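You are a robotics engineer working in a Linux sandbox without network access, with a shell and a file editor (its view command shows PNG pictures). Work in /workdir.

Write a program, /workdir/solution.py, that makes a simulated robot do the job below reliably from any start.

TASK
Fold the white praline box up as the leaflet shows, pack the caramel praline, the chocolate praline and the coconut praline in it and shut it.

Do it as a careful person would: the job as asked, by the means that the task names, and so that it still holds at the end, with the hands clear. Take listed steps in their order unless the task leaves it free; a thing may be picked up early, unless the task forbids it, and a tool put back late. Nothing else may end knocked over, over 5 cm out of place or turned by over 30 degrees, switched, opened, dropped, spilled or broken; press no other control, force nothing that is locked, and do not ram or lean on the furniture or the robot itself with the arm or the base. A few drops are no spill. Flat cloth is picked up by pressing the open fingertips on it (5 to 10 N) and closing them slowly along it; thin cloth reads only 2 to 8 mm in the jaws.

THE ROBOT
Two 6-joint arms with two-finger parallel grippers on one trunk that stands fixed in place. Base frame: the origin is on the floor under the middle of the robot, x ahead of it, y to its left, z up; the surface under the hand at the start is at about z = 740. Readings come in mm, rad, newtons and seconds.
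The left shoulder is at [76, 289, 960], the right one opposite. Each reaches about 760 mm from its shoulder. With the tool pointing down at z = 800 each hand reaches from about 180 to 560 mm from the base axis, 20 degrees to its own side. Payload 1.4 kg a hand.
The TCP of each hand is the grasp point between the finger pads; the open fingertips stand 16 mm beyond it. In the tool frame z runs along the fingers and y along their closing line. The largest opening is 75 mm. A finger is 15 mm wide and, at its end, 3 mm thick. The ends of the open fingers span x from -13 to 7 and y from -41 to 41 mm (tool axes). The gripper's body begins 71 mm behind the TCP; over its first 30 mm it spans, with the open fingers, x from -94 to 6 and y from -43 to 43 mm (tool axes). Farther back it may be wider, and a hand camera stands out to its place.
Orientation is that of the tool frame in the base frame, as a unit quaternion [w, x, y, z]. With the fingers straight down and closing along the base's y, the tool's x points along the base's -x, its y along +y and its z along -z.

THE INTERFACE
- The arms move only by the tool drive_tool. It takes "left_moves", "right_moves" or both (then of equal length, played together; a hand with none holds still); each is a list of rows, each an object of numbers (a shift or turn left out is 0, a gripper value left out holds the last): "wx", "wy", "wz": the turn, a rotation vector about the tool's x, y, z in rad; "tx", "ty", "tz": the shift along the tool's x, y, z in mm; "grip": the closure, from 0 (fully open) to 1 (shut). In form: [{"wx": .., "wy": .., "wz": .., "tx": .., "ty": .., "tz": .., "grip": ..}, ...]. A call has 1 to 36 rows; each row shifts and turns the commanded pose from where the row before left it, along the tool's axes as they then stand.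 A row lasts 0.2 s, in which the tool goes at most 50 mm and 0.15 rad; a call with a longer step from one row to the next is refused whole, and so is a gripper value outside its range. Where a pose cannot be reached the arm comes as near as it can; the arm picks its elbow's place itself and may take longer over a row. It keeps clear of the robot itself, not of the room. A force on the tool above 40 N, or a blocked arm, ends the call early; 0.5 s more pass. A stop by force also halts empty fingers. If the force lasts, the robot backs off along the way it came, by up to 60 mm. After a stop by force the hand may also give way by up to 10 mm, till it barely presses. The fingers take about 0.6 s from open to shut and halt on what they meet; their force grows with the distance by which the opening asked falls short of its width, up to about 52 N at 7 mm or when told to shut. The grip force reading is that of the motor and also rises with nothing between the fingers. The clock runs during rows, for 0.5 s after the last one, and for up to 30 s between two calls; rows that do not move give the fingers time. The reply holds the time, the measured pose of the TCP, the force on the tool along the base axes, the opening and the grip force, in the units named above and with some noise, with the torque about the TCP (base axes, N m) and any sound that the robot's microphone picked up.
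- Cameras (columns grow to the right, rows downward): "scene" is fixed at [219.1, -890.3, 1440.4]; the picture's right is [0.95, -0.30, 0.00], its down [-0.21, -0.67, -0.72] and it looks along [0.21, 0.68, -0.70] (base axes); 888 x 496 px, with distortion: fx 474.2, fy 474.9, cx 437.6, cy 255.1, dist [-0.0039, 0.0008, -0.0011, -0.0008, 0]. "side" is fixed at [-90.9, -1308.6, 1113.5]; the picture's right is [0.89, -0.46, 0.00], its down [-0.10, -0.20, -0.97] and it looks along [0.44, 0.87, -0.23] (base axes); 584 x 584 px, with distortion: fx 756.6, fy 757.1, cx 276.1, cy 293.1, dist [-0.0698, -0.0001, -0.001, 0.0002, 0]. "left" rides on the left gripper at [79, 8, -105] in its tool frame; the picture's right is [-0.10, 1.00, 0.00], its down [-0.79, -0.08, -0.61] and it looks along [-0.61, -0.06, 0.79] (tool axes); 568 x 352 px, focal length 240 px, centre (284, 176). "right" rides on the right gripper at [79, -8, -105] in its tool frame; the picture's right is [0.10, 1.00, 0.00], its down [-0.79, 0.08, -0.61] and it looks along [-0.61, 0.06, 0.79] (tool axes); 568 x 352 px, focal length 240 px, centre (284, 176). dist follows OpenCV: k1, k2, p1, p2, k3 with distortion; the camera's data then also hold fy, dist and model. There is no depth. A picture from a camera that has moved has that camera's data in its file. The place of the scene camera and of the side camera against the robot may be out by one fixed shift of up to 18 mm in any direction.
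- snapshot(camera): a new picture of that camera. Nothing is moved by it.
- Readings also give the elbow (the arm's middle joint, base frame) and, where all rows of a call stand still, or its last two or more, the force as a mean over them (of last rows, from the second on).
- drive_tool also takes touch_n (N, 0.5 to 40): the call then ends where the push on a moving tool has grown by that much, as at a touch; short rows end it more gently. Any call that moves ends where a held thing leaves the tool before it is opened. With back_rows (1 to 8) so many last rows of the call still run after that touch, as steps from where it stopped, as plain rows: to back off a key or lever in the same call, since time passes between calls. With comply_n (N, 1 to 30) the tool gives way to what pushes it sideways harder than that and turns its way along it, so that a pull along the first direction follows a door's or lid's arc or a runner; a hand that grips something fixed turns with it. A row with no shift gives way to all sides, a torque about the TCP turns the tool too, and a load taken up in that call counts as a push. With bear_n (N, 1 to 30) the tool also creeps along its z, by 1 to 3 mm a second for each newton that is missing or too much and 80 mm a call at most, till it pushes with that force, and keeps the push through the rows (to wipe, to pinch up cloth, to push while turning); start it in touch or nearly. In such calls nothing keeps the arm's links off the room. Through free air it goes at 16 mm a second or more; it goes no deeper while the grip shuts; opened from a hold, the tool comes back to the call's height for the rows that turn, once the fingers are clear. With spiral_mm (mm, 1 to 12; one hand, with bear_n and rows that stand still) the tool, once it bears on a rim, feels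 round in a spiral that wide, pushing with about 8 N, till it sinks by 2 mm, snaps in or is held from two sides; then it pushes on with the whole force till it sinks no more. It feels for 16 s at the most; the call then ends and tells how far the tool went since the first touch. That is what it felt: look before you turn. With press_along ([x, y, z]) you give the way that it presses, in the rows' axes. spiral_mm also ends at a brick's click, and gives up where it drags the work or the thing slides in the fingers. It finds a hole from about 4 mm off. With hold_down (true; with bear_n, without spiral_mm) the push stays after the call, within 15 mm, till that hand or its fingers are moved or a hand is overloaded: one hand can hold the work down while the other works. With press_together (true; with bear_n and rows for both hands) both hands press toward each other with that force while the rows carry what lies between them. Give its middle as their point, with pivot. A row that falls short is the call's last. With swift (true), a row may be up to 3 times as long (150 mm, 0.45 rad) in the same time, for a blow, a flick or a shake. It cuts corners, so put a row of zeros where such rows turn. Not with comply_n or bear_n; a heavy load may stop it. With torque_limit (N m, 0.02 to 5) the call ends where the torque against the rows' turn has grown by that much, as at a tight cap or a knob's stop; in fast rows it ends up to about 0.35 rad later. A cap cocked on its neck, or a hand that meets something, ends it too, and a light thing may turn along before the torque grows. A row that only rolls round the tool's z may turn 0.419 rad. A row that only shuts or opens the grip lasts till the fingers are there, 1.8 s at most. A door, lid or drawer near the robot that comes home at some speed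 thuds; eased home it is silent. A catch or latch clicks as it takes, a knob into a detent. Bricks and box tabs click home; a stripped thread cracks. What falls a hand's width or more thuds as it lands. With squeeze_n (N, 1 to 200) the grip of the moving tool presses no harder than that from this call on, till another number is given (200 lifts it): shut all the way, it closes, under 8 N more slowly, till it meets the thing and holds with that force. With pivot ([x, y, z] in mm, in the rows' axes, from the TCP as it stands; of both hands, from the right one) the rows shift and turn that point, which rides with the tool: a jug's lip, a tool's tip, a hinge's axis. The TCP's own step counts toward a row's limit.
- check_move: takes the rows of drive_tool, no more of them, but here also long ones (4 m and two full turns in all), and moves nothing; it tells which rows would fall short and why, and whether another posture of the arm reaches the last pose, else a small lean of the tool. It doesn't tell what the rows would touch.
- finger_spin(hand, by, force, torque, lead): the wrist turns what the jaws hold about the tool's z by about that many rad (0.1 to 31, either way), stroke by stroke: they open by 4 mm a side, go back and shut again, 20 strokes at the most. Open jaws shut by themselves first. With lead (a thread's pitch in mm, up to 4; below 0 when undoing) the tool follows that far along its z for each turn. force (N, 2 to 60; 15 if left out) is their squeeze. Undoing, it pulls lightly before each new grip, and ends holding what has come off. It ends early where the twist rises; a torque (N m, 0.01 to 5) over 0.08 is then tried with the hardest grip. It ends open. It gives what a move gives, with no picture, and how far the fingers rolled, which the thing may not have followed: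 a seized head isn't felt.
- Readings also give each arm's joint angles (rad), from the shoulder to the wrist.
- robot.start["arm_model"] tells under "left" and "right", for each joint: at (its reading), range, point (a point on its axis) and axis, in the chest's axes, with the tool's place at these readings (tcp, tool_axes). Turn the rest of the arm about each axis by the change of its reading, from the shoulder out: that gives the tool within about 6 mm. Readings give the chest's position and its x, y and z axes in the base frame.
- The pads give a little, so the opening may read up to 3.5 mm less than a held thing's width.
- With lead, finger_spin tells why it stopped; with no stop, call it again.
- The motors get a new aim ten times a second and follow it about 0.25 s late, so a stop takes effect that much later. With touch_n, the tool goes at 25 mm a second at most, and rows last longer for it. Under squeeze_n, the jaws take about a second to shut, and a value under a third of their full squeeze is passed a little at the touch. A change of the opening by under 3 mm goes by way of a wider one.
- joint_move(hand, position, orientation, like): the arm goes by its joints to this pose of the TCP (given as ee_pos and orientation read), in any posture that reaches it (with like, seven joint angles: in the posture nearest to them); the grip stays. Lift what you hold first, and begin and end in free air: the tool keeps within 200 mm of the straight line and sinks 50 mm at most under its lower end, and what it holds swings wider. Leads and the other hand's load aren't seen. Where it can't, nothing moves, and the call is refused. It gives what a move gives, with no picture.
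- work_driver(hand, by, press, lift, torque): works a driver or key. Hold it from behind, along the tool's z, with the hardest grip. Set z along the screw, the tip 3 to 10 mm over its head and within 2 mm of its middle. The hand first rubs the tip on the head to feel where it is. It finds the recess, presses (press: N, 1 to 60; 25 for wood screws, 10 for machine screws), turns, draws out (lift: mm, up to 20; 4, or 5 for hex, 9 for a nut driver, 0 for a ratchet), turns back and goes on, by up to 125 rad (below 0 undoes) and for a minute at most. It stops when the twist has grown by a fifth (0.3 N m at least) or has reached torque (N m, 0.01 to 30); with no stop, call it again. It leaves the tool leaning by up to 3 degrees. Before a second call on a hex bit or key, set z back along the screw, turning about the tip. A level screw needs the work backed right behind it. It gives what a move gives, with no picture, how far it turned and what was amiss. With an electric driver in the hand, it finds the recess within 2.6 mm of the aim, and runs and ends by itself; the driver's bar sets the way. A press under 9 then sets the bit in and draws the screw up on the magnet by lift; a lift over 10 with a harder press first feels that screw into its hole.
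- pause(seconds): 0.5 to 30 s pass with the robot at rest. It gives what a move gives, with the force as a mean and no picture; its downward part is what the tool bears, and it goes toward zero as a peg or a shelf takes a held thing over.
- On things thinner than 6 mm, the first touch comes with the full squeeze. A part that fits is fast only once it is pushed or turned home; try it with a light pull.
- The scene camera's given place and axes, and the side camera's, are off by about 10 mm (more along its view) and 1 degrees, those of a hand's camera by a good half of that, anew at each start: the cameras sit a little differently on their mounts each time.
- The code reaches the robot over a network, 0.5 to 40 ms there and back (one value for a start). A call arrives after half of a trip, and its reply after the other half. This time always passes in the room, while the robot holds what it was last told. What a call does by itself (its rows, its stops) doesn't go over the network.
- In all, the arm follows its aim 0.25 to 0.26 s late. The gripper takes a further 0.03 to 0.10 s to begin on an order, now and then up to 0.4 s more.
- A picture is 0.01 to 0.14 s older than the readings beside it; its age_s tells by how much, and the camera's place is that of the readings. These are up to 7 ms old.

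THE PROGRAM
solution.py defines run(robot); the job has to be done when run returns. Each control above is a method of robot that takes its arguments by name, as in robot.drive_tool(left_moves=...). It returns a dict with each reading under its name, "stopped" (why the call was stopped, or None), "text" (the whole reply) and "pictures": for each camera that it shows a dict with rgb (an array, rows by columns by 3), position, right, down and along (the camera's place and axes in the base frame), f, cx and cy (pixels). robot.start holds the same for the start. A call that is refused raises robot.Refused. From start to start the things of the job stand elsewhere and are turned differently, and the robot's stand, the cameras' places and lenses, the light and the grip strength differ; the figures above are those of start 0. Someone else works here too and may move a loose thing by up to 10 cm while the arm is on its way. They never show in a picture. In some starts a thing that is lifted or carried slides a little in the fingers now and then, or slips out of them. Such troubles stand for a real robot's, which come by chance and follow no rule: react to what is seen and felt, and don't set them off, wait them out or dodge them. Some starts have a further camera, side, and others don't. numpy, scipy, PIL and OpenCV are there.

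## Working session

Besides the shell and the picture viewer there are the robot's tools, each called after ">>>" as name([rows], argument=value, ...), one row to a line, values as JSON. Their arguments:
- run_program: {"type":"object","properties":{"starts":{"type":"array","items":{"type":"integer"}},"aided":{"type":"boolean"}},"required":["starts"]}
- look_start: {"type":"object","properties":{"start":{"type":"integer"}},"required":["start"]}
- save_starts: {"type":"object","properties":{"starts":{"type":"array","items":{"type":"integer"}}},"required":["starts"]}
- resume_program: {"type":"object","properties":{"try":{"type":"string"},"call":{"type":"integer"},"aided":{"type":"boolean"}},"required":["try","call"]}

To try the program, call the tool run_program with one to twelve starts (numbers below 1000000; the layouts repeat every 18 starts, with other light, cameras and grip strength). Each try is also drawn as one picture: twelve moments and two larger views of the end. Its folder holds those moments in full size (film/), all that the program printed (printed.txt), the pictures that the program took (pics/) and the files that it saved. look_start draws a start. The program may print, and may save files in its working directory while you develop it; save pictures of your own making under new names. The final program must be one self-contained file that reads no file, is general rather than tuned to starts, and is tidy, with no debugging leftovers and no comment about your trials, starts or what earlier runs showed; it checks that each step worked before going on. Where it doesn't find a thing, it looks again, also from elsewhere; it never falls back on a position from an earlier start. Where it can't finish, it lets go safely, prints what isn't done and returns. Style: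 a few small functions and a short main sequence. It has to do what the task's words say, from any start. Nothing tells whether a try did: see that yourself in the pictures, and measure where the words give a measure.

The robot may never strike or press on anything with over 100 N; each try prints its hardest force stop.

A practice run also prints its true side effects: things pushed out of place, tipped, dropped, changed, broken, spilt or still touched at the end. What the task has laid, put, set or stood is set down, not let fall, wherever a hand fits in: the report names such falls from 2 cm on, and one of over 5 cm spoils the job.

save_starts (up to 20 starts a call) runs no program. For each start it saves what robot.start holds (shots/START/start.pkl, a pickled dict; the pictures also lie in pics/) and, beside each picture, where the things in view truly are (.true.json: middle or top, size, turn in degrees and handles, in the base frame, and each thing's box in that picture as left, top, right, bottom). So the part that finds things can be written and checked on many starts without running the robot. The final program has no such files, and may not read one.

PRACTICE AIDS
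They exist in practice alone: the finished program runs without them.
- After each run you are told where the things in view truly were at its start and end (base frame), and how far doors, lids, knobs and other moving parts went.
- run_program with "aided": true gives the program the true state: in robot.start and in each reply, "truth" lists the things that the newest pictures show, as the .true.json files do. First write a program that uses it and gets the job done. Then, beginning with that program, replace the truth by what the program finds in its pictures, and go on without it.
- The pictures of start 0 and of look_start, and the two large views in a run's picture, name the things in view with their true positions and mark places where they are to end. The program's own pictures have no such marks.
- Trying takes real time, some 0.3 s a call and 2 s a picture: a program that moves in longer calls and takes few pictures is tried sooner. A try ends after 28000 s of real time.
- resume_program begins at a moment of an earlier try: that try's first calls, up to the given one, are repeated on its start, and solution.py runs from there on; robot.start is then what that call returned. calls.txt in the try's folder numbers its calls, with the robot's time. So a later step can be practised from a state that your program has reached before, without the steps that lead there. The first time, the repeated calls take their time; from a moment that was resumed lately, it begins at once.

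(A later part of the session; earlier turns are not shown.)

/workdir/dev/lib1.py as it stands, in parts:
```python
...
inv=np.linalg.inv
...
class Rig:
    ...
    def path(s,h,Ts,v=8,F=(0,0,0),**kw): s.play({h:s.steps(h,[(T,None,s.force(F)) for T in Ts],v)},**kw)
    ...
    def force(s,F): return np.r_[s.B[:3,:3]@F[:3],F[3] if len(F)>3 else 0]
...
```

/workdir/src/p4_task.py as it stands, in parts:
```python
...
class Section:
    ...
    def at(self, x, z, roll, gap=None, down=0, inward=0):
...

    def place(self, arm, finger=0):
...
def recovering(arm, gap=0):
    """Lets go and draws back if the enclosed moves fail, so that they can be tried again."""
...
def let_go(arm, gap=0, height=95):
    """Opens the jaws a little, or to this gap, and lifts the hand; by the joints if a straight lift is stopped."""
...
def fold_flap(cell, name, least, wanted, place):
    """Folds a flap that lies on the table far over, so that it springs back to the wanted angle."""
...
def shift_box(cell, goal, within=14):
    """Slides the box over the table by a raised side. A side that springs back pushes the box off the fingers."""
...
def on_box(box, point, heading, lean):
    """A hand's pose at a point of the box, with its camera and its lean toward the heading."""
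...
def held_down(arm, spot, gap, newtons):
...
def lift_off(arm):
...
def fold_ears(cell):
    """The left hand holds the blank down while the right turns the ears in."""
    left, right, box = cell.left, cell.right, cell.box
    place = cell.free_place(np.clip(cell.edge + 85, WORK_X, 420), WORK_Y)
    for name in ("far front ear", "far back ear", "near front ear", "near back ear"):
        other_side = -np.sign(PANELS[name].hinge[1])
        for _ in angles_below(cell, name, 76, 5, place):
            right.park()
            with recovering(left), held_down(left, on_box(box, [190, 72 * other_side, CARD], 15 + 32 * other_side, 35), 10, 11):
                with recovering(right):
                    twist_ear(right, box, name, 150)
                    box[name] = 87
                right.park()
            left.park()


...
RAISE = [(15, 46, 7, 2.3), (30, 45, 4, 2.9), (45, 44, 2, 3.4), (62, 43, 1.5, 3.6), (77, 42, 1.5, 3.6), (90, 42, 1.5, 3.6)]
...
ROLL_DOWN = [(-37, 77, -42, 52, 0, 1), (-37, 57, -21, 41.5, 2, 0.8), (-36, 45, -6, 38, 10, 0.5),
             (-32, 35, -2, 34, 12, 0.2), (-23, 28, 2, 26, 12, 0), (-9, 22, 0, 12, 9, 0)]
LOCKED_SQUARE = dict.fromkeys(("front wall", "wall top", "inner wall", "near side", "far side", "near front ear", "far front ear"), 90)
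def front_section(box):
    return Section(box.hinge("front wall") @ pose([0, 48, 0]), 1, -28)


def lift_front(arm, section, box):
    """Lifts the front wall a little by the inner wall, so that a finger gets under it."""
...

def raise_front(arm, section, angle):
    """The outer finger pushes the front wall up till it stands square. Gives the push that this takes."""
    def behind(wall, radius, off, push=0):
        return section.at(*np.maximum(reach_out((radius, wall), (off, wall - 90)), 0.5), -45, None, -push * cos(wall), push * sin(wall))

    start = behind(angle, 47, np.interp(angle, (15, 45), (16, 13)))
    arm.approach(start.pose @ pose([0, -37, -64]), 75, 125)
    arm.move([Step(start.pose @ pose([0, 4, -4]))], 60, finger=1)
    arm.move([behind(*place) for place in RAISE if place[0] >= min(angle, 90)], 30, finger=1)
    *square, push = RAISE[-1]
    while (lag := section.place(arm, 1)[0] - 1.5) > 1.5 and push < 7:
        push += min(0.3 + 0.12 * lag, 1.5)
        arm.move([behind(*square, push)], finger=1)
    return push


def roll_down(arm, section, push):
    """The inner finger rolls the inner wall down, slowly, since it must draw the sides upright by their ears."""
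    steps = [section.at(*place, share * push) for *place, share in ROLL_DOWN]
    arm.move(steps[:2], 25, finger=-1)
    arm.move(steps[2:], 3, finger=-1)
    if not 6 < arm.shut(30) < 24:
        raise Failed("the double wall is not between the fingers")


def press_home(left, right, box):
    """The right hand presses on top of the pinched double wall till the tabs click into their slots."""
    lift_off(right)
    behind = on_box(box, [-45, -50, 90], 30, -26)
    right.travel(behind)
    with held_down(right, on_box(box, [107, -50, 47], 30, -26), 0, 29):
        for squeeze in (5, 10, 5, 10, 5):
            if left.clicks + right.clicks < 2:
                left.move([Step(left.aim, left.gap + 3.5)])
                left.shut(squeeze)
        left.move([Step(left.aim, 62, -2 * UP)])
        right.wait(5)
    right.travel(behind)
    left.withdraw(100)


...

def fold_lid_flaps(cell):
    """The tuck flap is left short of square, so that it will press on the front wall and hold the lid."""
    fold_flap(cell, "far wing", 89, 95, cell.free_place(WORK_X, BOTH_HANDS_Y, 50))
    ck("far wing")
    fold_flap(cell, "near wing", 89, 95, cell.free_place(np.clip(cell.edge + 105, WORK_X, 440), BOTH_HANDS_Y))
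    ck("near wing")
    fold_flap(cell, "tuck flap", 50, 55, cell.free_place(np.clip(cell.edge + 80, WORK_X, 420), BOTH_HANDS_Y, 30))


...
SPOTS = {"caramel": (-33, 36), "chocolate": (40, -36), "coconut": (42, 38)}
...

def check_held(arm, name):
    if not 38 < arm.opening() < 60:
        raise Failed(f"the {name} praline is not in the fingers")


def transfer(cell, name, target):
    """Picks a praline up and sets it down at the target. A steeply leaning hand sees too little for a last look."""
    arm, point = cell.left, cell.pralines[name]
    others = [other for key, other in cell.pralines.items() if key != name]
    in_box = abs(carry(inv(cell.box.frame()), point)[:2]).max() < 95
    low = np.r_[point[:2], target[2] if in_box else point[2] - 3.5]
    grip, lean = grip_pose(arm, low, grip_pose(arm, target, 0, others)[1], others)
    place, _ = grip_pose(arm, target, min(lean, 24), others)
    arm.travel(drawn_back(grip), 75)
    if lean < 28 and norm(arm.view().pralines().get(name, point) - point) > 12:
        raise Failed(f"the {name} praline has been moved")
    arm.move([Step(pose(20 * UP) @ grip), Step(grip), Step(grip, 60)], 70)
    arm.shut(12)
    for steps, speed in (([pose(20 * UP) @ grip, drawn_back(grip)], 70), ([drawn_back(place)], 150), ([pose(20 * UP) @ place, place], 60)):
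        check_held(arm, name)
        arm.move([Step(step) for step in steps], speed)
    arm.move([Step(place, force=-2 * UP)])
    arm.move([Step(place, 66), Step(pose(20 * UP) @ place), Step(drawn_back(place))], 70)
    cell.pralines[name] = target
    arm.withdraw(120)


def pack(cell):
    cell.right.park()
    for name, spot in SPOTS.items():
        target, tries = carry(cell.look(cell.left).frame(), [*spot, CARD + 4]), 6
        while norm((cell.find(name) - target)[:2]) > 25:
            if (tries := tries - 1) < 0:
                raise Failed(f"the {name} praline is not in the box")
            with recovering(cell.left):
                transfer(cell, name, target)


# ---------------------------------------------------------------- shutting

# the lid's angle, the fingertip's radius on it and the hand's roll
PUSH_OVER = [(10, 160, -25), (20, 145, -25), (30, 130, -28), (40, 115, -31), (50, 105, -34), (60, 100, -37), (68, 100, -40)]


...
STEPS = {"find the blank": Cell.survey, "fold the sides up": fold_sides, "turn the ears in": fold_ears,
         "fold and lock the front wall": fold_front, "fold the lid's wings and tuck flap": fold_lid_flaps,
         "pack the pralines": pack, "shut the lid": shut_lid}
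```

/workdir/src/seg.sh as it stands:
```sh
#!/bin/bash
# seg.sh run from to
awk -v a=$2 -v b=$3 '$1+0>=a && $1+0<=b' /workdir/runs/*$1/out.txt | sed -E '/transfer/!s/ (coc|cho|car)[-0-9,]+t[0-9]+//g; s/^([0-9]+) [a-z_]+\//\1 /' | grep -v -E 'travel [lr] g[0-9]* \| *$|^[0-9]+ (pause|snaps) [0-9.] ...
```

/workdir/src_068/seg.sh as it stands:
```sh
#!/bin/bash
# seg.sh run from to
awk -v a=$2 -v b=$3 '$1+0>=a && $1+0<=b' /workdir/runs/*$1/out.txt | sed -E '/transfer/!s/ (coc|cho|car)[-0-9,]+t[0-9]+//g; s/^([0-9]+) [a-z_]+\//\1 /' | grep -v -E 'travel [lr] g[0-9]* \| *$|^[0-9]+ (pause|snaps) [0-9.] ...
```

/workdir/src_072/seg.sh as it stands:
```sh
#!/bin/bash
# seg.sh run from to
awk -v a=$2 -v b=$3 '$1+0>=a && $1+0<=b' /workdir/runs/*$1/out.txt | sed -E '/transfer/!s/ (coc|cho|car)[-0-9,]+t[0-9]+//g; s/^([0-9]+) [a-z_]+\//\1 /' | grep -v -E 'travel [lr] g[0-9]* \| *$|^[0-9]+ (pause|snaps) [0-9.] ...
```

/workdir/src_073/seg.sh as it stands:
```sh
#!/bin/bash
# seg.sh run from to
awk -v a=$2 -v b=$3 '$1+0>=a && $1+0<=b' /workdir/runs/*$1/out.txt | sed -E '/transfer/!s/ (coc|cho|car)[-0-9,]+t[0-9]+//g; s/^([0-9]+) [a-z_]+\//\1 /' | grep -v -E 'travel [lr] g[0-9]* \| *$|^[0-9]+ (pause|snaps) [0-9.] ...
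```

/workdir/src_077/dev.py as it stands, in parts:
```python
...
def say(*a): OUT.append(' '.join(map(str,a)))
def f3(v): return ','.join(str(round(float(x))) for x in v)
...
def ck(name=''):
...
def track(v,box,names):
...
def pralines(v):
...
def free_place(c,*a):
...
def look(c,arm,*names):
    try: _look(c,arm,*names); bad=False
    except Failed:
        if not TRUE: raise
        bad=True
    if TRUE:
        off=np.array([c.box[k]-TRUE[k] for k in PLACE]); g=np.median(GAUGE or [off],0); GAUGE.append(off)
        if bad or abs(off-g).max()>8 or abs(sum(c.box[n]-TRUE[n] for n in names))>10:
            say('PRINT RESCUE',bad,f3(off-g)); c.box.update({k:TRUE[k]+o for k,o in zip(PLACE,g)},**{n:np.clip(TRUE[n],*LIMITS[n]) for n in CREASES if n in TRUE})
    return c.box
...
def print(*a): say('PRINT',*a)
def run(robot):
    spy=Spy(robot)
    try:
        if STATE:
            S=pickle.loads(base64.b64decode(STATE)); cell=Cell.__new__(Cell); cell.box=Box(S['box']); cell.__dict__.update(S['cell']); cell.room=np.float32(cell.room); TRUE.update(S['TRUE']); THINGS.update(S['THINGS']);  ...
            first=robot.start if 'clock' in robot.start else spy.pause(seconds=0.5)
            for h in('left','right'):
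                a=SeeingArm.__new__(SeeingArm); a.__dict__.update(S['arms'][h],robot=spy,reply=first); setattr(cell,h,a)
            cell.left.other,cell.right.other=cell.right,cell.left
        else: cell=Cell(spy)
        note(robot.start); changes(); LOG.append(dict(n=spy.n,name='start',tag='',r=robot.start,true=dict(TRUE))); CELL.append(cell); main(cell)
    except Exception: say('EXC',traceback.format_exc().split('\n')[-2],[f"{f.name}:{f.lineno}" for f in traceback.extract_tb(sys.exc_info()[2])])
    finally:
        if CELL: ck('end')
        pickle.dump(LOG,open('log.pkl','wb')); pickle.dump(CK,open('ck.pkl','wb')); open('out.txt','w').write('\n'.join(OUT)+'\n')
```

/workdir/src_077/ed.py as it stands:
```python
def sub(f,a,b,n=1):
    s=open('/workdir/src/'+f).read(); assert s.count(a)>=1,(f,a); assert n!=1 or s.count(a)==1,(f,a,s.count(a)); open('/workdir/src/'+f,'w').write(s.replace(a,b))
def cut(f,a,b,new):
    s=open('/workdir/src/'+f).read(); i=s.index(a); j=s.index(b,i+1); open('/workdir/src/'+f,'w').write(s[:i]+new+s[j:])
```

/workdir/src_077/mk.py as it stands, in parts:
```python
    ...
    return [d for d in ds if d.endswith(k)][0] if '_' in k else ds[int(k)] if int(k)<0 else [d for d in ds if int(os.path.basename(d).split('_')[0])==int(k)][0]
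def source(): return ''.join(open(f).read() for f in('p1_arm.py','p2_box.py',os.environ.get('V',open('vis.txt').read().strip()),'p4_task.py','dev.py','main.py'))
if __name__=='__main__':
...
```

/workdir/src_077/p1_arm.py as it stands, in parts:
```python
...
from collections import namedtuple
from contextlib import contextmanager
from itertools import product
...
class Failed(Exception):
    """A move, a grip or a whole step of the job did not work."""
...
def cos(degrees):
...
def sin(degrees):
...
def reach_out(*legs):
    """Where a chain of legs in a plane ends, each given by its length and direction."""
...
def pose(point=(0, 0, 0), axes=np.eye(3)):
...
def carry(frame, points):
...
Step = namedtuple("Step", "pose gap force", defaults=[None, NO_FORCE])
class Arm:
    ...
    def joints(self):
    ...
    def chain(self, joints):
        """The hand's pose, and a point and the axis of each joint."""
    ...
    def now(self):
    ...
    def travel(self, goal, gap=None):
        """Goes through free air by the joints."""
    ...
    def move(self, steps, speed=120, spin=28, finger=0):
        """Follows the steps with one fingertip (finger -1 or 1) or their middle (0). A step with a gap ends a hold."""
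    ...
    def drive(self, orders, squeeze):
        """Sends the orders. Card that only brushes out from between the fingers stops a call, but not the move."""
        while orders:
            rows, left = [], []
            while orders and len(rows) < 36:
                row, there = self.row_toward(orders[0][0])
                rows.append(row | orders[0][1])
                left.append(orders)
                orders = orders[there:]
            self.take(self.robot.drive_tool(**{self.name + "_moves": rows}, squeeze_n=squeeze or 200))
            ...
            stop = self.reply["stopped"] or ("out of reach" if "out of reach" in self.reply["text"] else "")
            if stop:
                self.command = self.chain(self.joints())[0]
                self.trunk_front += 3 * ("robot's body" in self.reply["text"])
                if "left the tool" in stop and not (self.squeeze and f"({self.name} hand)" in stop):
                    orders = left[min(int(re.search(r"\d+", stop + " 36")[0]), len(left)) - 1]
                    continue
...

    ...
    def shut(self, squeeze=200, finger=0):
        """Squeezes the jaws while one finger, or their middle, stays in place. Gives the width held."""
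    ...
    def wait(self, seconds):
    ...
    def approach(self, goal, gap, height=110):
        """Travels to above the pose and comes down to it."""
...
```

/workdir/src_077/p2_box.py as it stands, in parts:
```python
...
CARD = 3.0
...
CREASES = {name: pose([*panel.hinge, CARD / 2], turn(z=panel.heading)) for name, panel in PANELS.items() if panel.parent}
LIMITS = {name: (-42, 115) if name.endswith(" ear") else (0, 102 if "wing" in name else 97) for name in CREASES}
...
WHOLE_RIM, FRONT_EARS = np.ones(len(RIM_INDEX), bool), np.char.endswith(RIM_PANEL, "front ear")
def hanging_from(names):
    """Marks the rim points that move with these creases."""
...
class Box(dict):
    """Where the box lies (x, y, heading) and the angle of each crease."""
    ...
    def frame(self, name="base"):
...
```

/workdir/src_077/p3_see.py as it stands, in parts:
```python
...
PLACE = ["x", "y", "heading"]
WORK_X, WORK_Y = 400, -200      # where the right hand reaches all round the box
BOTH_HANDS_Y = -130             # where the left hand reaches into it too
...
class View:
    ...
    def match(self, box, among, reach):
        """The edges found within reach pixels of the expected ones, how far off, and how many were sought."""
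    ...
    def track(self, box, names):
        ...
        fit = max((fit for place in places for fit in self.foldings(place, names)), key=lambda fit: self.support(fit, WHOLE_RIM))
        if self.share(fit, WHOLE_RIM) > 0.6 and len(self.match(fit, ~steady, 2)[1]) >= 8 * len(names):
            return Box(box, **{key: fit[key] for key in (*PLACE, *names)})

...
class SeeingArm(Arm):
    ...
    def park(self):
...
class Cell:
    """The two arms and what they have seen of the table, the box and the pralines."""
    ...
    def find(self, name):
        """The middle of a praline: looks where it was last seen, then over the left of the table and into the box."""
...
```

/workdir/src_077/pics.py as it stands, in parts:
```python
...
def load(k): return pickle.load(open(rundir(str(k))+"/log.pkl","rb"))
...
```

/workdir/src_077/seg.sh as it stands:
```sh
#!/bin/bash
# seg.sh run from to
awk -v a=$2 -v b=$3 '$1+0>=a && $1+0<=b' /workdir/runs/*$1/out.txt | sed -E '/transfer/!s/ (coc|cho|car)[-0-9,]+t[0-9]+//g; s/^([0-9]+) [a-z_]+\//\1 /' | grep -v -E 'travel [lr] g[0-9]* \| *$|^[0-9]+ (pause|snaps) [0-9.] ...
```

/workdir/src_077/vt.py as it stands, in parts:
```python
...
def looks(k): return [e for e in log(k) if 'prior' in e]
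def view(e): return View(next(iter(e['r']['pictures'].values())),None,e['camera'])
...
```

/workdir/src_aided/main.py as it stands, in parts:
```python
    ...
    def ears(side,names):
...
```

```bash
cd /workdir/src; ./seg.sh 077_start0 383 415 | cut -c1-200; echo; ./seg.sh 077_start6 349 388 | cut -c1-200
```

```text
383 LOOK FW16(13) at -2,2,1 sh0.94 1s
385 approach l e 0,3,0 F 1,0,4 g75 | 
386 raise_fro l e 0,0,5 F 3,4,4 g75 | 
387 raise_fro l e 1,1,0 F 8,4,2 g75 | NF87 FF88 FW82 IW76
388 raise_fro l e 1,1,0 F 6,2,5 g75 | NF88 FW83
389 roll_down l e -4,1,4 F 5,1,1 g41 | FS79 NF90 FF90 FW90 WT2 IW84
390 roll_down l e -14,-1,14 F 5,3,11 g38 | NS82 FS82 NF91 FF91 FW91 WT10 IW108
391 roll_down l e -7,-2,8 F -5,0,9 g20 | NS86 FS86 NF90 FF90 FW90 WT23 IW126
392 roll_down l e -4,-3,6 F -3,0,8 g14 | NS87 FS87 WT37 IW125
393 shut l e -2,-3,5 F 1,1,8 g9/29 | FW91 WT51 IW124
394 lift_off r e 3,-2,3 F -2,2,4 g30 | NS88 FS88 WT55 IW122
395 withdraw r e 2,0,4 F 0,2,-3 g30 | t1 WT57 BW-1
396 travel r g30 | BW-2
397 travel r g30 | WT58 IW121
398 approach r e -2,1,-1 F 1,0,2 g0 | 
399 held_down r e -1,7,1 F -5,-5,30 g0 | t2 FW90 WT59 IW120
400 press_hom l e 1,-2,5 F -4,-1,0 g12 | 402,-188 t4 WT67 IW110 BW-4
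401 shut l e 1,-1,4 F 2,1,0 g10/7 | t3 WT70 BW-3
402 press_hom l e 1,-1,5 F 0,1,0 g13 | IW108
403 shut l e 1,-1,5 F 0,1,1 g10/7 | IW109
404 press_hom l e 1,0,4 F -3,-2,1 g13 | 402,-186 h91 t4 IW108
405 shut l e 2,0,4 F -1,-1,0 g9/35 | h90 t2 NS89 FS89 WT75 IW106 BW-2
406 press_hom l e 2,0,4 F -2,0,1 g13 | WT81 IW98 BW-3 heard: click, click
407 shut l e 3,0,4 F 1,1,1 g9/18 | 401,-186 WT82 BW-2
408 press_hom l e 2,2,3 F -4,-4,-1 g62 | IW97
409 pause 5 | 401,-184 FW89 WT83 IW96
410 lift_off r e 7,3,9 F -1,-4,1 g0 | 402,-180 h91 t0 BW0
411 withdraw r e 4,0,1 F 0,-4,-2 g0 | FW90
413 withdraw l e 3,1,0 F -8,-5,-1 g62 | 

349 LOOK FW15(13) at 2,-7,-1 sh0.94 1s
351 approach l e 3,1,-4 F 1,-1,3 g75 | 
352 raise_fro l e 1,-1,0 F 4,4,6 g75 | 403,-178
353 raise_fro l e 4,-1,-4 F 9,3,3 g75 | FW78
354 raise_fro l e 3,-1,-4 F 6,1,2 g75 | NF87 FW79
355 raise_fro l e 1,0,-4 F 10,3,2 g75 | FW81
356 raise_fro l e 1,0,-3 F 5,1,1 g75 | NF88 FF88 FW84
357 roll_down l e -4,1,2 F 9,4,3 g42 | FS79 NF96 FF96 FW92 WT3 IW86
358 roll_down l e -18,-5,14 F 0,-1,1 g38 | 404,-180 NS83 FS83 NF90 FF90 FW90 WT8 IW115 stopped in row 36 (left hand): the held thing left the tool; the commanded pose is now the measured one
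359 press_aga r e 2,1,3 F -5,3,21 g30 | 
360 roll_down l e -19,-5,11 F 0,1,1 g34 | 405,-182 h90 NS84 FS84 WT13 IW117 stopped in row 8 (left hand): the held thing left the tool; the commanded pose is now the measured one
361 press_aga r e 2,1,3 F -6,0,23 g30 | IW118
362 roll_down l e -19,-8,5 F -3,-1,-1 g32 | 407,-184 NS85 FS85 WT20 IW120 stopped in row 10 (left hand): the held thing left the tool; the commanded pose is now the measured one
363 press_aga r e 3,2,6 F -1,-2,1 g30 | FW89 WT17 stopped in row 1 (left hand): the held thing left the tool; the commanded pose is now the measured one
364 press_aga l e -6,-3,-6 F -4,-1,4 g29 | 404,-174 NS86 FS86 FW90 WT22 IW127
365 press_aga r e 2,4,3 F -4,6,23 g30 | 
366 roll_down l e -1,-5,-6 F -2,0,0 g17 | 405,-174 NS87 FS87 WT46 IW121 stopped in row 6 (left hand): the held thing left the tool; the commanded pose is now the measured one
367 press_aga r e 5,5,6 F -1,-1,-1 g30 | WT43 stopped in row 1 (left hand): the held thing left the tool; the commanded pose is now the measured one
368 press_aga l e 3,-1,-11 F -9,-3,3 g16 | 403,-170 h91 WT45 IW124
369 press_aga r e 4,6,3 F -6,1,22 g30 | NS88 FS88 WT46 IW122
370 shut l e 7,0,-13 F -3,-2,4 g8/38 | FW91 WT58
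371 lift_off r e 5,5,5 F -1,6,7 g30 | IW121
372 withdraw r e 6,0,0 F 0,1,-3 g30 | FW90
375 approach r e -3,0,-1 F 0,-1,2 g0 | 
376 held_down r e -1,6,-2 F -6,-3,30 g0 | t1 WT60 IW120 BW-1
377 press_hom l e 6,0,-11 F 1,0,-1 g12 | 403,-169 t3 WT69 IW109 BW-3
378 shut l e 7,1,-10 F 2,0,0 g9/9 | 403,-168 t1 WT71 BW-1
379 press_hom l e 7,1,-10 F -1,-1,-3 g13 | 402,-168 t3 NS89 FS89 FW89 WT83 IW96 BW-3 heard: click, click
380 shut l e 8,1,-10 F 3,0,0 g10/7 | 402,-167 t2 FW90 WT84 IW97 BW-2
381 press_hom l e 8,3,-11 F -2,-1,-1 g62 | 402,-166 t7 IW96
382 pause 5 | 402,-165 IW95
383 lift_off r e 8,4,6 F 0,-8,1 g0 | 403,-161 h92 t0 BW0
384 withdraw r e 4,1,5 F -3,8,0 g0 | 
386 withdraw l e 1,0,-3 F 6,2,-2 g62 | 
```

```bash
cd /workdir/src; cat > /tmp/tr.py <<'E'
import pickle,glob,numpy as np,re
for d in sorted(glob.glob('/workdir/runs/07[37]_*')):
    L=pickle.load(open(d+'/log.pkl','rb')); O={int(l.split()[0]):l for l in open(d+'/out.txt') if "robot's body" in l and l[0].isdigit()}
    k=0
    for e in L:
        if 'cmd' not in e or e['name']!='drive_tool': continue
        C=e['cmd']; P=np.array([[79,8 if e['h']=='left' else -8,-121,1]])@C.T
        if e['n'] in O or P[0,0]<215 and 800<P[0,2]<950:
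            k+=1
            if k<12: print(d[-6:],e['n'],e['tag'],e['h'],P[0,:3].round(),'x',C[:3,0].round(2),'z',C[:3,2].round(2),re.findall(r'row \d+: the|short by [\d.]+',O.get(e['n'],'')))
E
python3 /tmp/tr.py
```

```text
start0 255 fold_ears/twist_ear right [ 210. -324.  852.] x [-0.93  0.04 -0.36] z [ 0.36 -0.05 -0.93] []
start0 256 fold_ears/twist_ear right [ 210. -324.  852.] x [-0.93  0.04 -0.36] z [ 0.36 -0.05 -0.93] []
start0 257 twist_ear/withdraw right [ 213. -325.  913.] x [-0.93  0.03 -0.37] z [ 0.37 -0.05 -0.93] []
start3 171 take_flap/approach right [ 204. -125.  893.] x [-0.07  1.   -0.  ] z [ 0.18  0.01 -0.98] ['row 2: the', 'short by 10.0']
start3 172 recoverin/let_go right [ 207. -125.  905.] x [-0.06  1.   -0.01] z [ 0.19 -0.   -0.98] []
start3 173 let_go/withdraw right [ 210. -124.  946.] x [-0.06  1.   -0.01] z [ 0.21  0.01 -0.98] []
start3 179 take_flap/approach right [ 205. -125.  893.] x [-0.06  1.   -0.  ] z [ 0.18  0.01 -0.98] ['row 2: the', 'short by 11.0']
start3 180 recoverin/let_go right [ 207. -125.  906.] x [-0.06  1.   -0.01] z [ 0.19  0.   -0.98] []
start3 181 let_go/withdraw right [ 209. -124.  946.] x [-0.06  1.   -0.01] z [ 0.21  0.01 -0.98] []
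start3 187 take_flap/approach right [ 205. -125.  893.] x [-0.07  1.   -0.  ] z [ 0.18  0.01 -0.98] ['row 2: the', 'short by 8.0']
start3 188 recoverin/let_go right [ 207. -126.  902.] x [-0.06  1.   -0.01] z [ 0.19  0.   -0.98] []
start3 189 let_go/withdraw right [ 210. -124.  946.] x [-0.06  1.   -0.01] z [ 0.21  0.01 -0.98] []
start3 195 take_flap/approach right [ 204. -125.  893.] x [-0.07  1.   -0.  ] z [ 0.18  0.01 -0.98] ['row 2: the', 'short by 14.0']
start3 196 recoverin/let_go right [ 207. -125.  909.] x [-0.05  1.   -0.01] z [ 0.2  -0.   -0.98] []
start0 375 lift_fron/take_flap left [214.   9. 819.] x [-0.92 -0.12 -0.37] z [ 0.38 -0.1  -0.92] []
start0 376 take_flap/shut left [214.   9. 819.] x [-0.92 -0.12 -0.37] z [ 0.38 -0.1  -0.92] []
start0 385 raise_fro/approach left [188.  38. 861.] x [-0.9  -0.36 -0.25] z [ 0.43 -0.64 -0.63] []
start0 390 fold_fron/roll_down left [214. -67. 820.] x [-0.94 -0.03 -0.35] z [ 0.35  0.05 -0.94] []
start3 165 take_flap/approach right [ 213. -125.  896.] x [-0.06  1.    0.  ] z [ 0.12  0.01 -0.99] []
start3 182 held_down/approach left [200.  93. 810.] x [-0.6   0.58 -0.56] z [ 0.39 -0.4  -0.83] []
start3 183 fold_ears/held_down left [189. 118. 785.] x [-0.63  0.62 -0.46] z [ 0.36 -0.29 -0.89] ['row 5: the', 'short by 4.0']
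start3 184 recoverin/let_go left [203.  94. 801.] x [-0.6   0.57 -0.56] z [ 0.42 -0.38 -0.83] []
start3 185 let_go/withdraw left [208.  93. 899.] x [-0.59  0.57 -0.58] z [ 0.42 -0.4  -0.82] []
start3 192 held_down/approach left [203.  92. 810.] x [-0.6   0.57 -0.56] z [ 0.4  -0.39 -0.83] []
start3 205 lift_off/withdraw left [212.  88. 892.] x [-0.58  0.56 -0.59] z [ 0.41 -0.42 -0.81] []
start3 216 held_down/approach left [200.  91. 810.] x [-0.61  0.56 -0.56] z [ 0.39 -0.4  -0.83] []
start3 229 lift_off/withdraw left [212.  88. 892.] x [-0.59  0.56 -0.59] z [ 0.43 -0.4  -0.81] []
start3 248 fold_ears/twist_ear right [ 204. -122.  855.] x [-0.95 -0.08 -0.31] z [ 0.31  0.   -0.95] []
start3 249 fold_ears/twist_ear right [ 204. -122.  855.] x [-0.95 -0.08 -0.31] z [ 0.31  0.   -0.95] []
start4 359 lift_fron/take_flap left [214.  67. 817.] x [-0.91 -0.01 -0.41] z [ 0.41 -0.05 -0.91] []
start4 360 take_flap/shut left [214.  67. 817.] x [-0.91 -0.01 -0.41] z [ 0.41 -0.05 -0.91] []
start4 369 raise_fro/approach left [191.  98. 847.] x [-0.89 -0.31 -0.34] z [ 0.46 -0.62 -0.63] ['row 3: the', 'short by 7.0']
start4 370 recoverin/let_go left [192.  97. 858.] x [-0.89 -0.31 -0.34] z [ 0.46 -0.63 -0.63] []
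start4 371 let_go/withdraw left [197.  97. 884.] x [-0.88 -0.31 -0.35] z [ 0.47 -0.63 -0.62] []
start4 382 raise_fro/approach left [192. 100. 846.] x [-0.89 -0.3  -0.35] z [ 0.46 -0.62 -0.63] ['row 3: the', 'short by 11.0']
start4 383 recoverin/let_go left [193.  99. 861.] x [-0.89 -0.31 -0.34] z [ 0.46 -0.63 -0.63] []
start4 384 let_go/withdraw left [198.  98. 885.] x [-0.88 -0.31 -0.35] z [ 0.47 -0.63 -0.62] []
start4 395 raise_fro/approach left [193. 100. 846.] x [-0.89 -0.3  -0.35] z [ 0.46 -0.62 -0.63] []
start4 424 raise_fro/approach left [193.  98. 866.] x [-0.88 -0.31 -0.35] z [ 0.47 -0.62 -0.63] []
start6 351 raise_fro/approach left [195.  50. 845.] x [-0.89 -0.3  -0.34] z [ 0.45 -0.61 -0.65] []
```

```bash
cd /workdir/src; export OMP_NUM_THREADS=1; cat vt.py pics.py ev.py; H=0.75 python3 vt.py 2 1.4 077_start0:253:t 077_start0:612:f 077_start4:333:f 077_start6:619:f
```

```text
import pickle,numpy as np,cv2,time,sys
G={}; exec(''.join(open('/workdir/src/'+f).read() for f in('p1_arm.py','p2_box.py','p3_see.py')),G); globals().update(G)
np.set_printoptions(precision=1,suppress=True,linewidth=170)
def flat(x=400,y=-170,h=90): return Box(dict.fromkeys(CREASES,0.),x=x,y=y,heading=h)
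def campose(p): return pose(p['position'],rotation(rotvec(np.array([p['right'],p['down'],p['along']]).T)))
def draw(v,box,txt='',s=1):
    im=cv2.resize(np.clip(v.image[...,::-1]*200,0,255).astype(np.uint8),None,fx=s,fy=s,interpolation=cv2.INTER_CUBIC if s>1 else cv2.INTER_AREA); A=hanging_from(PANELS)
    e=v.expected(box,A); f=set(v.match(box,A,2)[0].index)
    for i,p in zip(e.index,e.pixels): cv2.circle(im,tuple(int(k) for k in(p+.5)*s),1,(0,200,0) if i in f else (255,0,255),-1)
    cv2.putText(im,txt,(4,im.shape[0]-6),0,.45,(0,255,255),1); return im
def mont(ims,cols):
    while len(ims)%cols: ims.append(ims[0]*0)
    cv2.imwrite('/workdir/view/a.png',np.vstack([np.hstack(ims[k:k+cols]) for k in range(0,len(ims),cols)]))
def load63(s):
    st,out=pickle.load(open(f'/workdir/runs/063_start{s}/log.pkl','rb'))
    class R: start=st
    A={h:SeeingArm(R,h) for h in('left','right')}
    V={h:[View(o['p'],o['q'],A[h].true_pose(o['q'])@A[h].mount) for o in out if o['h']==h] for h in A}
    T={t['name']:t for o in out for t in o['truth']}
    return A,V,T
from mk import rundir
_L={}
def log(k):
    if k not in _L: _L[k]=pickle.load(open(rundir(k)+'/log.pkl','rb'))
    return _L[k]
def looks(k): return [e for e in log(k) if 'prior' in e]
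def view(e): return View(next(iter(e['r']['pictures'].values())),None,e['camera'])
def at(k,n): return next(e for e in log(k) if e['n']==n)
def truebox(e): return Box(e['fit'] or e['prior'],**{n:a for n,a in e['true'].items() if n in CREASES})
def calviews(k,h,first=0,count=None):
    L=log(k)
    class R: start=L[0]['r']
    a=SeeingArm(R,h); V=[]; q0=a.joints(); prev=q0; box=None; seen=None
    for i,e in enumerate(L[1:],1):
        if e.get('fit'): seen=e['fit']
        if e['name']=='joint_move' and e.get('h')==h: q=np.array(e['r'][h+'_joint angles'])[JOINTS]; slack=PLAY*np.tanh((q-prev)/0.03)
        if h+'_joint angles' in e['r']: prev=np.array(e['r'][h+'_joint angles'])[JOINTS]
        if e['name']=='snapshot' and 'camera' not in e and h in e['r']['pictures']:
            V.append(View(e['r']['pictures'][h],prev-slack,a.true_pose(prev-slack)@a.mount)); box=box or seen
    return a,V[first:first+(count or (7 if h=='left' else 10))],box and Box(box)
if __name__=='__main__':
    ims=[]
    for a in sys.argv[3:]:
        k,n,*m=a.split(':'); e=at(k,int(n)); v=view(e); s=float(sys.argv[2]); m=m[0] if m else 'f'
        b=truebox(e) if m=='t' else Box(e.get('fit') or e['prior']) if m=='f' else flat(5000)
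        ims.append(draw(v,b,a,s)[:int(352*s*float(__import__('os').environ.get('H',1)))])
    mont(ims,int(sys.argv[1]))
#!/usr/bin/env python3
import sys,pickle,cv2,numpy as np,os; from mk import rundir
def load(k): return pickle.load(open(rundir(str(k))+"/log.pkl","rb"))
def mont(ims,cols,name='a'):
    h=max(i.shape[0] for i in ims); w=max(i.shape[1] for i in ims)
    ims=[np.pad(i,((0,h-i.shape[0]),(0,w-i.shape[1]),(0,0))) for i in ims]
    while len(ims)%cols: ims.append(ims[0]*0)
    cv2.imwrite(f'/workdir/view/{name}.png',np.vstack([np.hstack(ims[k:k+cols]) for k in range(0,len(ims),cols)]))
if __name__=='__main__':
    cv2.imwrite('/workdir/view/a.png',np.zeros((8,8,3),np.uint8))
    L=load(sys.argv[1]); cols,w=int(sys.argv[2]),int(sys.argv[3]); ims=[]
    for a in sys.argv[4:] or ['1-9999']:
        a,_,c=a.partition(':'); lo,_,hi=a.partition('-')
        for e in L:
            if not int(lo)<=e['n']<=int(hi or lo): continue
            for n,p in (e['r'].get('pictures') or {}).items():
                if os.environ.get('C') and n not in os.environ['C']: continue
                im=p['rgb'][...,::-1]
                if c: k=[int(x) for x in c.split(',')]; im=im[k[1]:k[3],k[0]:k[2]]
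                s=w/im.shape[1]; im=cv2.resize(im,(w,int(im.shape[0]*s)),interpolation=cv2.INTER_CUBIC if s>1 else cv2.INTER_AREA)
                im=(255*(im/255.)**float(os.environ.get('G',0.85))).astype(np.uint8)
                cv2.putText(im,f"{e['n']} {n}",(4,14),0,0.5,(0,160,0),1); ims.append(im)
    mont(ims,cols)
# re-evaluates logged looks: ev.py runs...
from vt import *
import glob,os
SH={'near side':'NS','far side':'FS','near front ear':'NF','far front ear':'FF','near back ear':'NB','far back ear':'FB','front wall':'FW','wall top':'WT','inner wall':'IW','back wall':'BW','lid':'LID','near wing':'NW','far wing':'FG','tuck flap':'TF'}
for pat in sys.argv[1:]:
  pat,_,lo=pat.partition(':')
  for d in sorted(glob.glob('/workdir/runs/'+pat+'*')):
    k=os.path.basename(d); out=[]; P=[]; E=[]; _L=0
    for e in looks(k):
        if e['n']<int(lo or 0): continue
        v=view(e); b=v.track(Box({'lift':0},**e['prior']),e['names']); t=e['true']
        if not b: out.append(f"{e['n']}:{SH[e['names'][-1]]}None({t.get(e['names'][-1],0):.0f})"); continue
        P.append([b[q]-t[q] for q in PLACE[:3]])
        for n in e['names']:
            E.append(b[n]-t.get(n,0))
            if abs(E[-1])>float(os.environ.get('T',4)): out.append(f"{e['n']}:{SH[n]}{b[n]:.0f}({t.get(n,0):.0f})")
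    print(k,'place',np.median(P,0),'sd',np.std(P,0),'max',abs(P-np.median(P,0)).max(0),'ang rms %.1f'%np.sqrt(np.mean(np.square(E))),*out)
```

View /workdir/view/a.png

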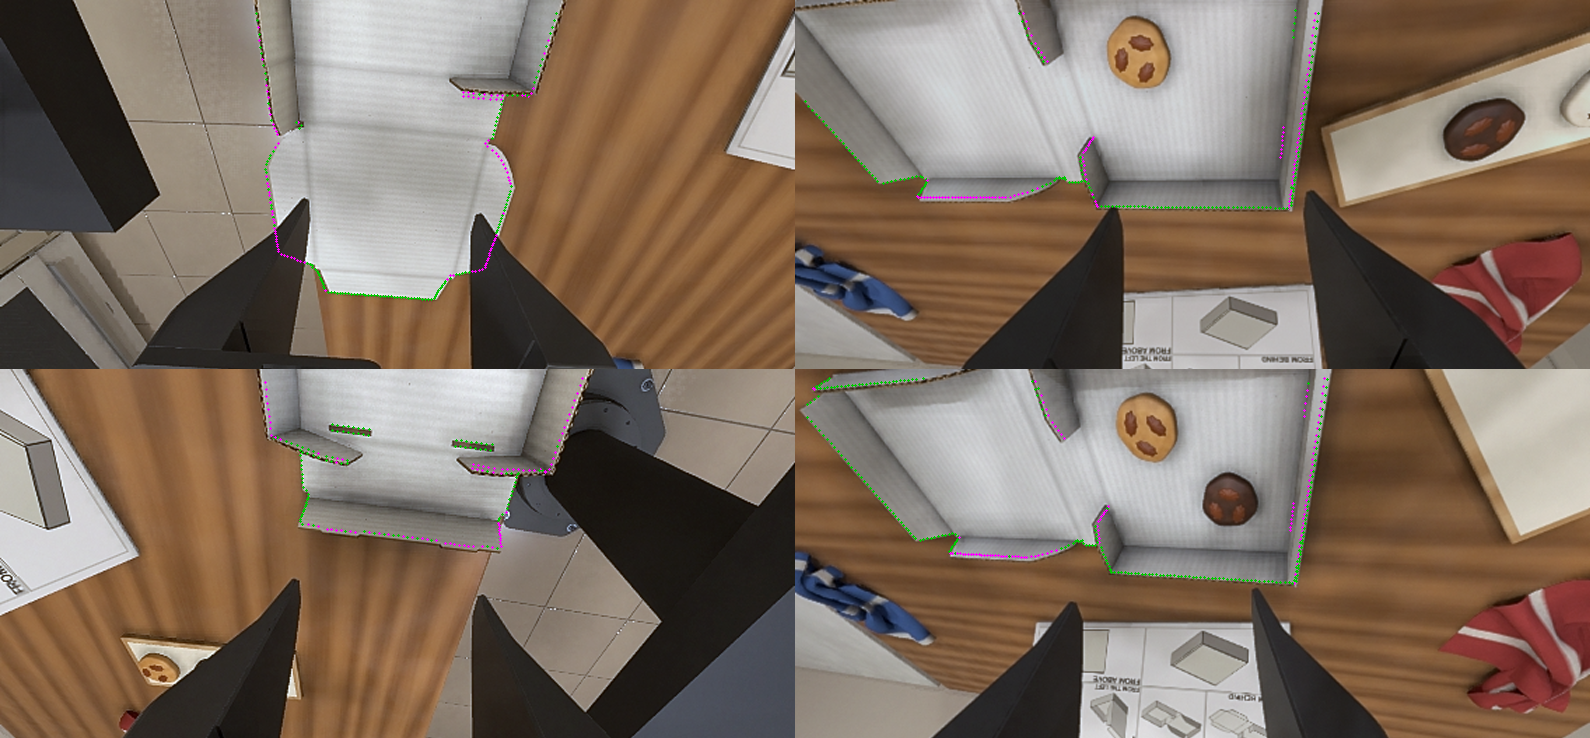

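```bash
cd /workdir/src; export OMP_NUM_THREADS=1; cat > mar.py <<'E'
# margins of the looks' acceptance
from vt import *
import glob,os
from multiprocessing import Pool
def one(d):
    k=os.path.basename(d); out=[]
    for e in looks(k):
        v=view(e); last=[]; sh=v.share; v.share=lambda b,a:(last.append(b),sh(b,a))[1]
        v.track(Box({'lift':0},**e['prior']),e['names']); b=last[-1]; s=sh(b,WHOLE_RIM); n=len(v.match(b,hanging_from(e['names']),2)[1])
        if s<0.72 or n<14*len(e['names']): out.append(f"{e['n']}:{'+'.join(e['names'])} {[round(b[q]) for q in e['names']]}({[round(e['true'].get(q,-99)) for q in e['names']]}) s{s:.2f} n{n};")
    return k+' '+' '.join(out)
if __name__=='__main__':
    with Pool(2) as p: print(*p.map(one,sorted(glob.glob('/workdir/runs/'+sys.argv[1]+'*'))),sep='\n')
E
time python3 mar.py 077
```

```text
077_start0 205:far back ear [-1]([-1]) s0.93 n13; 253:near back ear [-1]([-1]) s0.91 n4; 256:near back ear [-1]([-1]) s0.86 n4; 259:near back ear [-1]([-1]) s0.92 n5; 262:near back ear [-1]([-1]) s0.88 n7; 265:near back ear [-1]([-1]) s0.95 n11;
077_start3 213:far back ear [-1]([-1]) s1.00 n13;
077_start4 212:far back ear [0]([-1]) s0.98 n13; 236:near front ear [0]([0]) s0.91 n9; 260:near back ear [0]([0]) s0.95 n10;
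077_start6 179:far back ear [-1]([-1]) s0.99 n13; 242:near back ear [-1]([-1]) s0.98 n13;
real	1m23.725s
user	2m8.117s
sys	0m0.263s
```

```bash
cd /workdir/src; export OMP_NUM_THREADS=1; python3 - <<'E'
from ed import *
sub('p3_see.py','>= 8 * len(names)','>= 4 * len(names)')
sub('p1_arm.py','from contextlib import contextmanager','from contextlib import contextmanager, suppress')
sub('p1_arm.py','''            if stop:
                self.command = self.chain(self.joints())[0]
''','''            if stop:
                if self.reply["stopped"] or not self.force.any():
                    self.command = self.chain(self.joints())[0]
''')
f='p4_task.py'
sub(f,"190, 72 * other_side, CARD], 15 + 32 * other_side, 35","191, 69 * other_side, CARD], 12 + 29 * other_side, 35")
sub(f,'pose([0, 48, 0]), 1, -28','pose([0, 42, 0]), 1, -28')
sub(f,'(-32, 35, -2, 34, 12, 0.2)','(-33, 35, -2, 35, 14, 0.2)')
cut(f,'def raise_front','def fold_lid_flaps','''def raise_front(arm, section, angle):
    """The outer finger pushes the front wall up till it stands square. Gives the push that this takes."""
    def behind(wall, radius, off, push=0, away=(0, 0)):
        x, z = np.maximum(reach_out((radius, wall), (off, wall - 90)), 0.5) + away
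        return section.at(x, z, -45, None, -push * cos(wall), push * sin(wall))

    start = angle, 47, np.interp(angle, (15, 45), (16, 13))
    arm.approach(behind(*start, away=(14, 66)).pose, 75, 125)
    arm.move([behind(*start, away=(5.3, -0.3))], 60, finger=1)
    arm.move([behind(*place) for place in RAISE if place[0] >= min(angle, 90)], 30, finger=1)
    *square, push = RAISE[-1]
    while (lag := section.place(arm, 1)[0] - 1.5) > 1.5 and push < 7:
        push += min(0.3 + 0.12 * lag, 1.5)
        arm.move([behind(*square, push)], finger=1)
    return push


def roll_down(arm, section, push):
    """The inner finger rolls the inner wall down. That takes time, since it must draw the sides upright by their ears."""
    steps = [section.at(*place, share * push) for *place, share in ROLL_DOWN]
    arm.move(steps[:2], 25, finger=-1)
    for step, (_, height, *_) in zip(steps[2:], ROLL_DOWN[2:]):
        arm.move([step], 3, finger=-1)
        for _ in range(6):
            if section.place(arm, -1)[1] > height + 8:
                arm.wait(5)
    if not 6 < arm.shut(30) < 24 or section.place(arm)[1] > 42:
        raise Failed("the double wall is not between the fingers")


def press_home(left, right, box):
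    """The right hand presses on top of the pinched double wall till the tabs click into their slots."""
    lift_off(right)
    behind, wall = on_box(box, [-45, -50, 90], 30, -26), (inv(box.frame()) @ left.now())[0, 3]
    right.travel(behind)
    for beyond in (3, 8, -2):
        with held_down(right, on_box(box, [wall + beyond, -56, 47], 30, -26), 0, 29):
            for squeeze in (5, 10, 5, 10, 5, 10):
                if left.clicks + right.clicks < 2:
                    left.move([Step(left.aim, left.gap + 3.5)])
                    left.shut(squeeze)
        if left.clicks + right.clicks:
            break
    right.travel(behind)
    let_go(left, 62)


def front_stands(cell):
    """Whether the double wall is seen to stay folded."""
    sprung = Box(cell.box)
    cell.box.update(LOCKED_SQUARE)
    with suppress(Failed):
        if cell.look(cell.right, "front wall")["front wall"] > 80:
            cell.box.update(LOCKED_SQUARE)
            return True
    cell.box.update(sprung)
    return False


def fold_front(cell):
    """With its top creased, the left hand folds the front wall up and over while the right holds the base down."""
    left, right, box = cell.left, cell.right, cell.box
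    fold_flap(cell, "inner wall", 66, 82, Box(box))
    place, left.clicks, right.clicks = cell.free_place(np.clip(cell.edge + 80, WORK_X, 420), BOTH_HANDS_Y, 30), 0, 0
    ck("inner wall creased")
    for _ in range(5):
        shift_box(cell, place, 25)
        with recovering(right), held_down(right, on_box(box, [-40, 6, CARD], 180, 33), 30, 17), recovering(left, 62):
            if cell.look(left, "front wall")["front wall"] < 10:
                lift_front(left, front_section(box), box)
                if cell.look(left, "front wall")["front wall"] < 10:
                    raise Failed("the front wall lies too low for a finger")
            section = front_section(box)
            push = raise_front(left, section, box["front wall"])
            box["front wall"] = max(box["front wall"], 52)
            roll_down(left, section, push)
            box["wall top"] = max(box["wall top"], 35)
            ck("rolled")
            press_home(left, right, box)
        left.park()
        if box["wall top"] > 30 and front_stands(cell) and left.clicks + right.clicks:
            return
    raise Failed("the inner wall's tabs do not click home")


''')
sub(f,'''    in_box = abs(carry(inv(cell.box.frame()), point)[:2]).max() < 95
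    low = np.r_[point[:2], target[2] if in_box else point[2] - 3.5]''','''    low = np.r_[point[:2], target[2] if in_box(cell.box, point) else point[2] - 3.5]''')
sub(f,'def check_held','''def in_box(box, point):
    return abs(carry(inv(box.frame()), point)[:2]).max() < 85


def check_held''')
cut(f,'def pack(','# ---------------------------------------------------------------- shutting','''def pack(cell):
    """A praline that slips is picked up from where it lands and set down at its spot."""
    cell.right.park()
    for name, spot in SPOTS.items():
        for _ in range(6):
            target = carry(cell.look(cell.left).frame(), [*spot, CARD + 4])
            with recovering(cell.left):
                transfer(cell, name, target)
                if norm((cell.find(name) - target)[:2]) < 25:
                    break
        else:
            if not in_box(cell.box, cell.find(name)):
                raise Failed(f"the {name} praline is not in the box")


''')
sub(f,'arm, point = cell.left, cell.pralines[name]','arm, point = cell.left, cell.find(name)')
open('p5_run.py','w').write('''

def run(robot):
    cell, undone = Cell(robot), list(STEPS)
    try:
        while undone:
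            STEPS[undone[0]](cell)
            undone.pop(0)
        print("The box is folded, packed and shut.")
    except (Failed, robot.Refused) as trouble:
        print(f"Stopped: {trouble}. Not done: {'; '.join(undone)}.")
    for arm in (cell.left, cell.right):
        with suppress(Failed, robot.Refused):
            let_go(arm, 62)
            arm.park()
''')
open('final.py','w').write('''#!/usr/bin/env python3
import os,re
os.chdir('/workdir/src')
s=''.join(open(f).read() for f in('p1_arm.py','p2_box.py','p3_see.py','p4_task.py','p5_run.py'))
s=re.sub(r'(?m)^ *ck\\(.*\\n','',s); s=re.sub(r'\\n+(# ------)',r'\\n\\n\\n\\1',s)
open('../solution.py','w').write(s); compile(s,'s','exec')
''')
# no rescue: only report
sub('dev.py',"say('PRINT RESCUE',bad,f3(off-g)); c.box.update({k:TRUE[k]+o for k,o in zip(PLACE,g)},**{n:np.clip(TRUE[n],*LIMITS[n]) for n in CREASES if n in TRUE})","say('PRINT BADLOOK',bad,f3(off-g))\n            if bad: c.box.update({k:TRUE[k]+o for k,o in zip(PLACE,g)},**{n:np.clip(TRUE[n],*LIMITS[n]) for n in CREASES if n in TRUE})")
E
chmod +x final.py; ./final.py; wc ../solution.py; ./mk.py; W=900 ./fakes.sh
```

```text
 1321  8374 67951 ../solution.py
BEND 11 48;BEND 12 48;BEND 10 48;BEND 18 45;BEND 11 7;== ck 618 end t=1015 cpu 11;clearance [(8, 'twist_earfar front ear', 'r', '102,-28,-103', '-94,47,-87'), (36, 'twist_earnear front ear', 'r', '-94,-47,-87', '-94,-47,-87'), (31, 'press_hom/held_down/approach', 'r', '6,-42,-66', '-94,-16,-87'), (31, 'held_down/approach/travel', 'r', '6,-42,-66', '-94,-16,-87'), (26, 'press_hom/held_down', 'r', '102,-28,-103', '-94,47,-120'), (26, 'press_hom', 'l', '-94,47,-120', '102,-28,-103'), (26, 'press_hom/held_down/lift_off', 'r', '102,-28,-103', '-94,47,-120'), (32, 'held_down/lift_off/withdraw', 'r', '6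,-40,-45', '-94,-16,-87')]
BEND 11 48;BEND 10 39;BEND 10 48;BEND 17 39;BEND 10 7;== ck 687 end t=1109 cpu 23;clearance [(8, 'twist_earfar front ear', 'r', '102,-28,-103', '-94,47,-87'), (36, 'twist_earnear front ear', 'r', '-94,-47,-87', '-94,-47,-87'), (31, 'press_hom/held_down/approach', 'r', '6,-42,-66', '-94,-16,-87'), (31, 'held_down/approach/travel', 'r', '6,-42,-66', '-94,-16,-87'), (26, 'press_hom/held_down', 'r', '102,-28,-103', '-94,47,-120'), (26, 'press_hom', 'l', '-94,47,-120', '102,-28,-103'), (26, 'press_hom/held_down/lift_off', 'r', '102,-28,-103', '-94,47,-120'), (32, 'held_down/lift_off/withdraw', 'r', '6,-40,-45', '-94,-16,-87')]
BEND 11 48;BEND 12 48;BEND 10 48;BEND 17 45;BEND 10 7;== ck 633 end t=1028 cpu 14;clearance [(9, 'twist_earfar front ear', 'r', '102,28,-103', '-94,47,-87'), (36, 'twist_earnear front ear', 'r', '-94,-47,-87', '-94,-47,-87'), (31, 'press_hom/held_down/approach', 'r', '6,-42,-66', '-94,-16,-87'), (31, 'held_down/approach/travel', 'r', '6,-42,-66', '-94,-16,-87'), (27, 'press_hom/held_down', 'r', '102,-28,-103', '-94,47,-120'), (27, 'press_hom', 'l', '-94,47,-120', '102,-28,-103'), (27, 'press_hom/held_down/lift_off', 'r', '102,-28,-103', '-94,47,-120'), (31, 'held_down/lift_off/withdraw', 'r', '6,-40,-45', '-94,0,-87')]
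BEND 10 48;BEND 19 48;BEND 10 48;BEND 17 48;BEND 12 7;== ck 648 end t=1047 cpu 10;clearance [(8, 'twist_earfar front ear', 'r', '102,-28,-103', '-94,47,-87'), (36, 'twist_earnear front ear', 'r', '-94,-47,-87', '-94,-47,-87'), (31, 'press_hom/held_down/approach', 'r', '6,-42,-66', '-94,-16,-87'), (31, 'held_down/approach/travel', 'r', '6,-42,-66', '-94,-16,-87'), (26, 'press_hom/held_down', 'r', '102,-28,-103', '-94,47,-120'), (26, 'press_hom', 'l', '-94,47,-120', '102,-28,-103'), (26, 'press_hom/held_down/lift_off', 'r', '102,-28,-103', '-94,47,-120'), (32, 'held_down/lift_off/withdraw', 'r', '6,-40,-45', '-94,-16,-87')]
```

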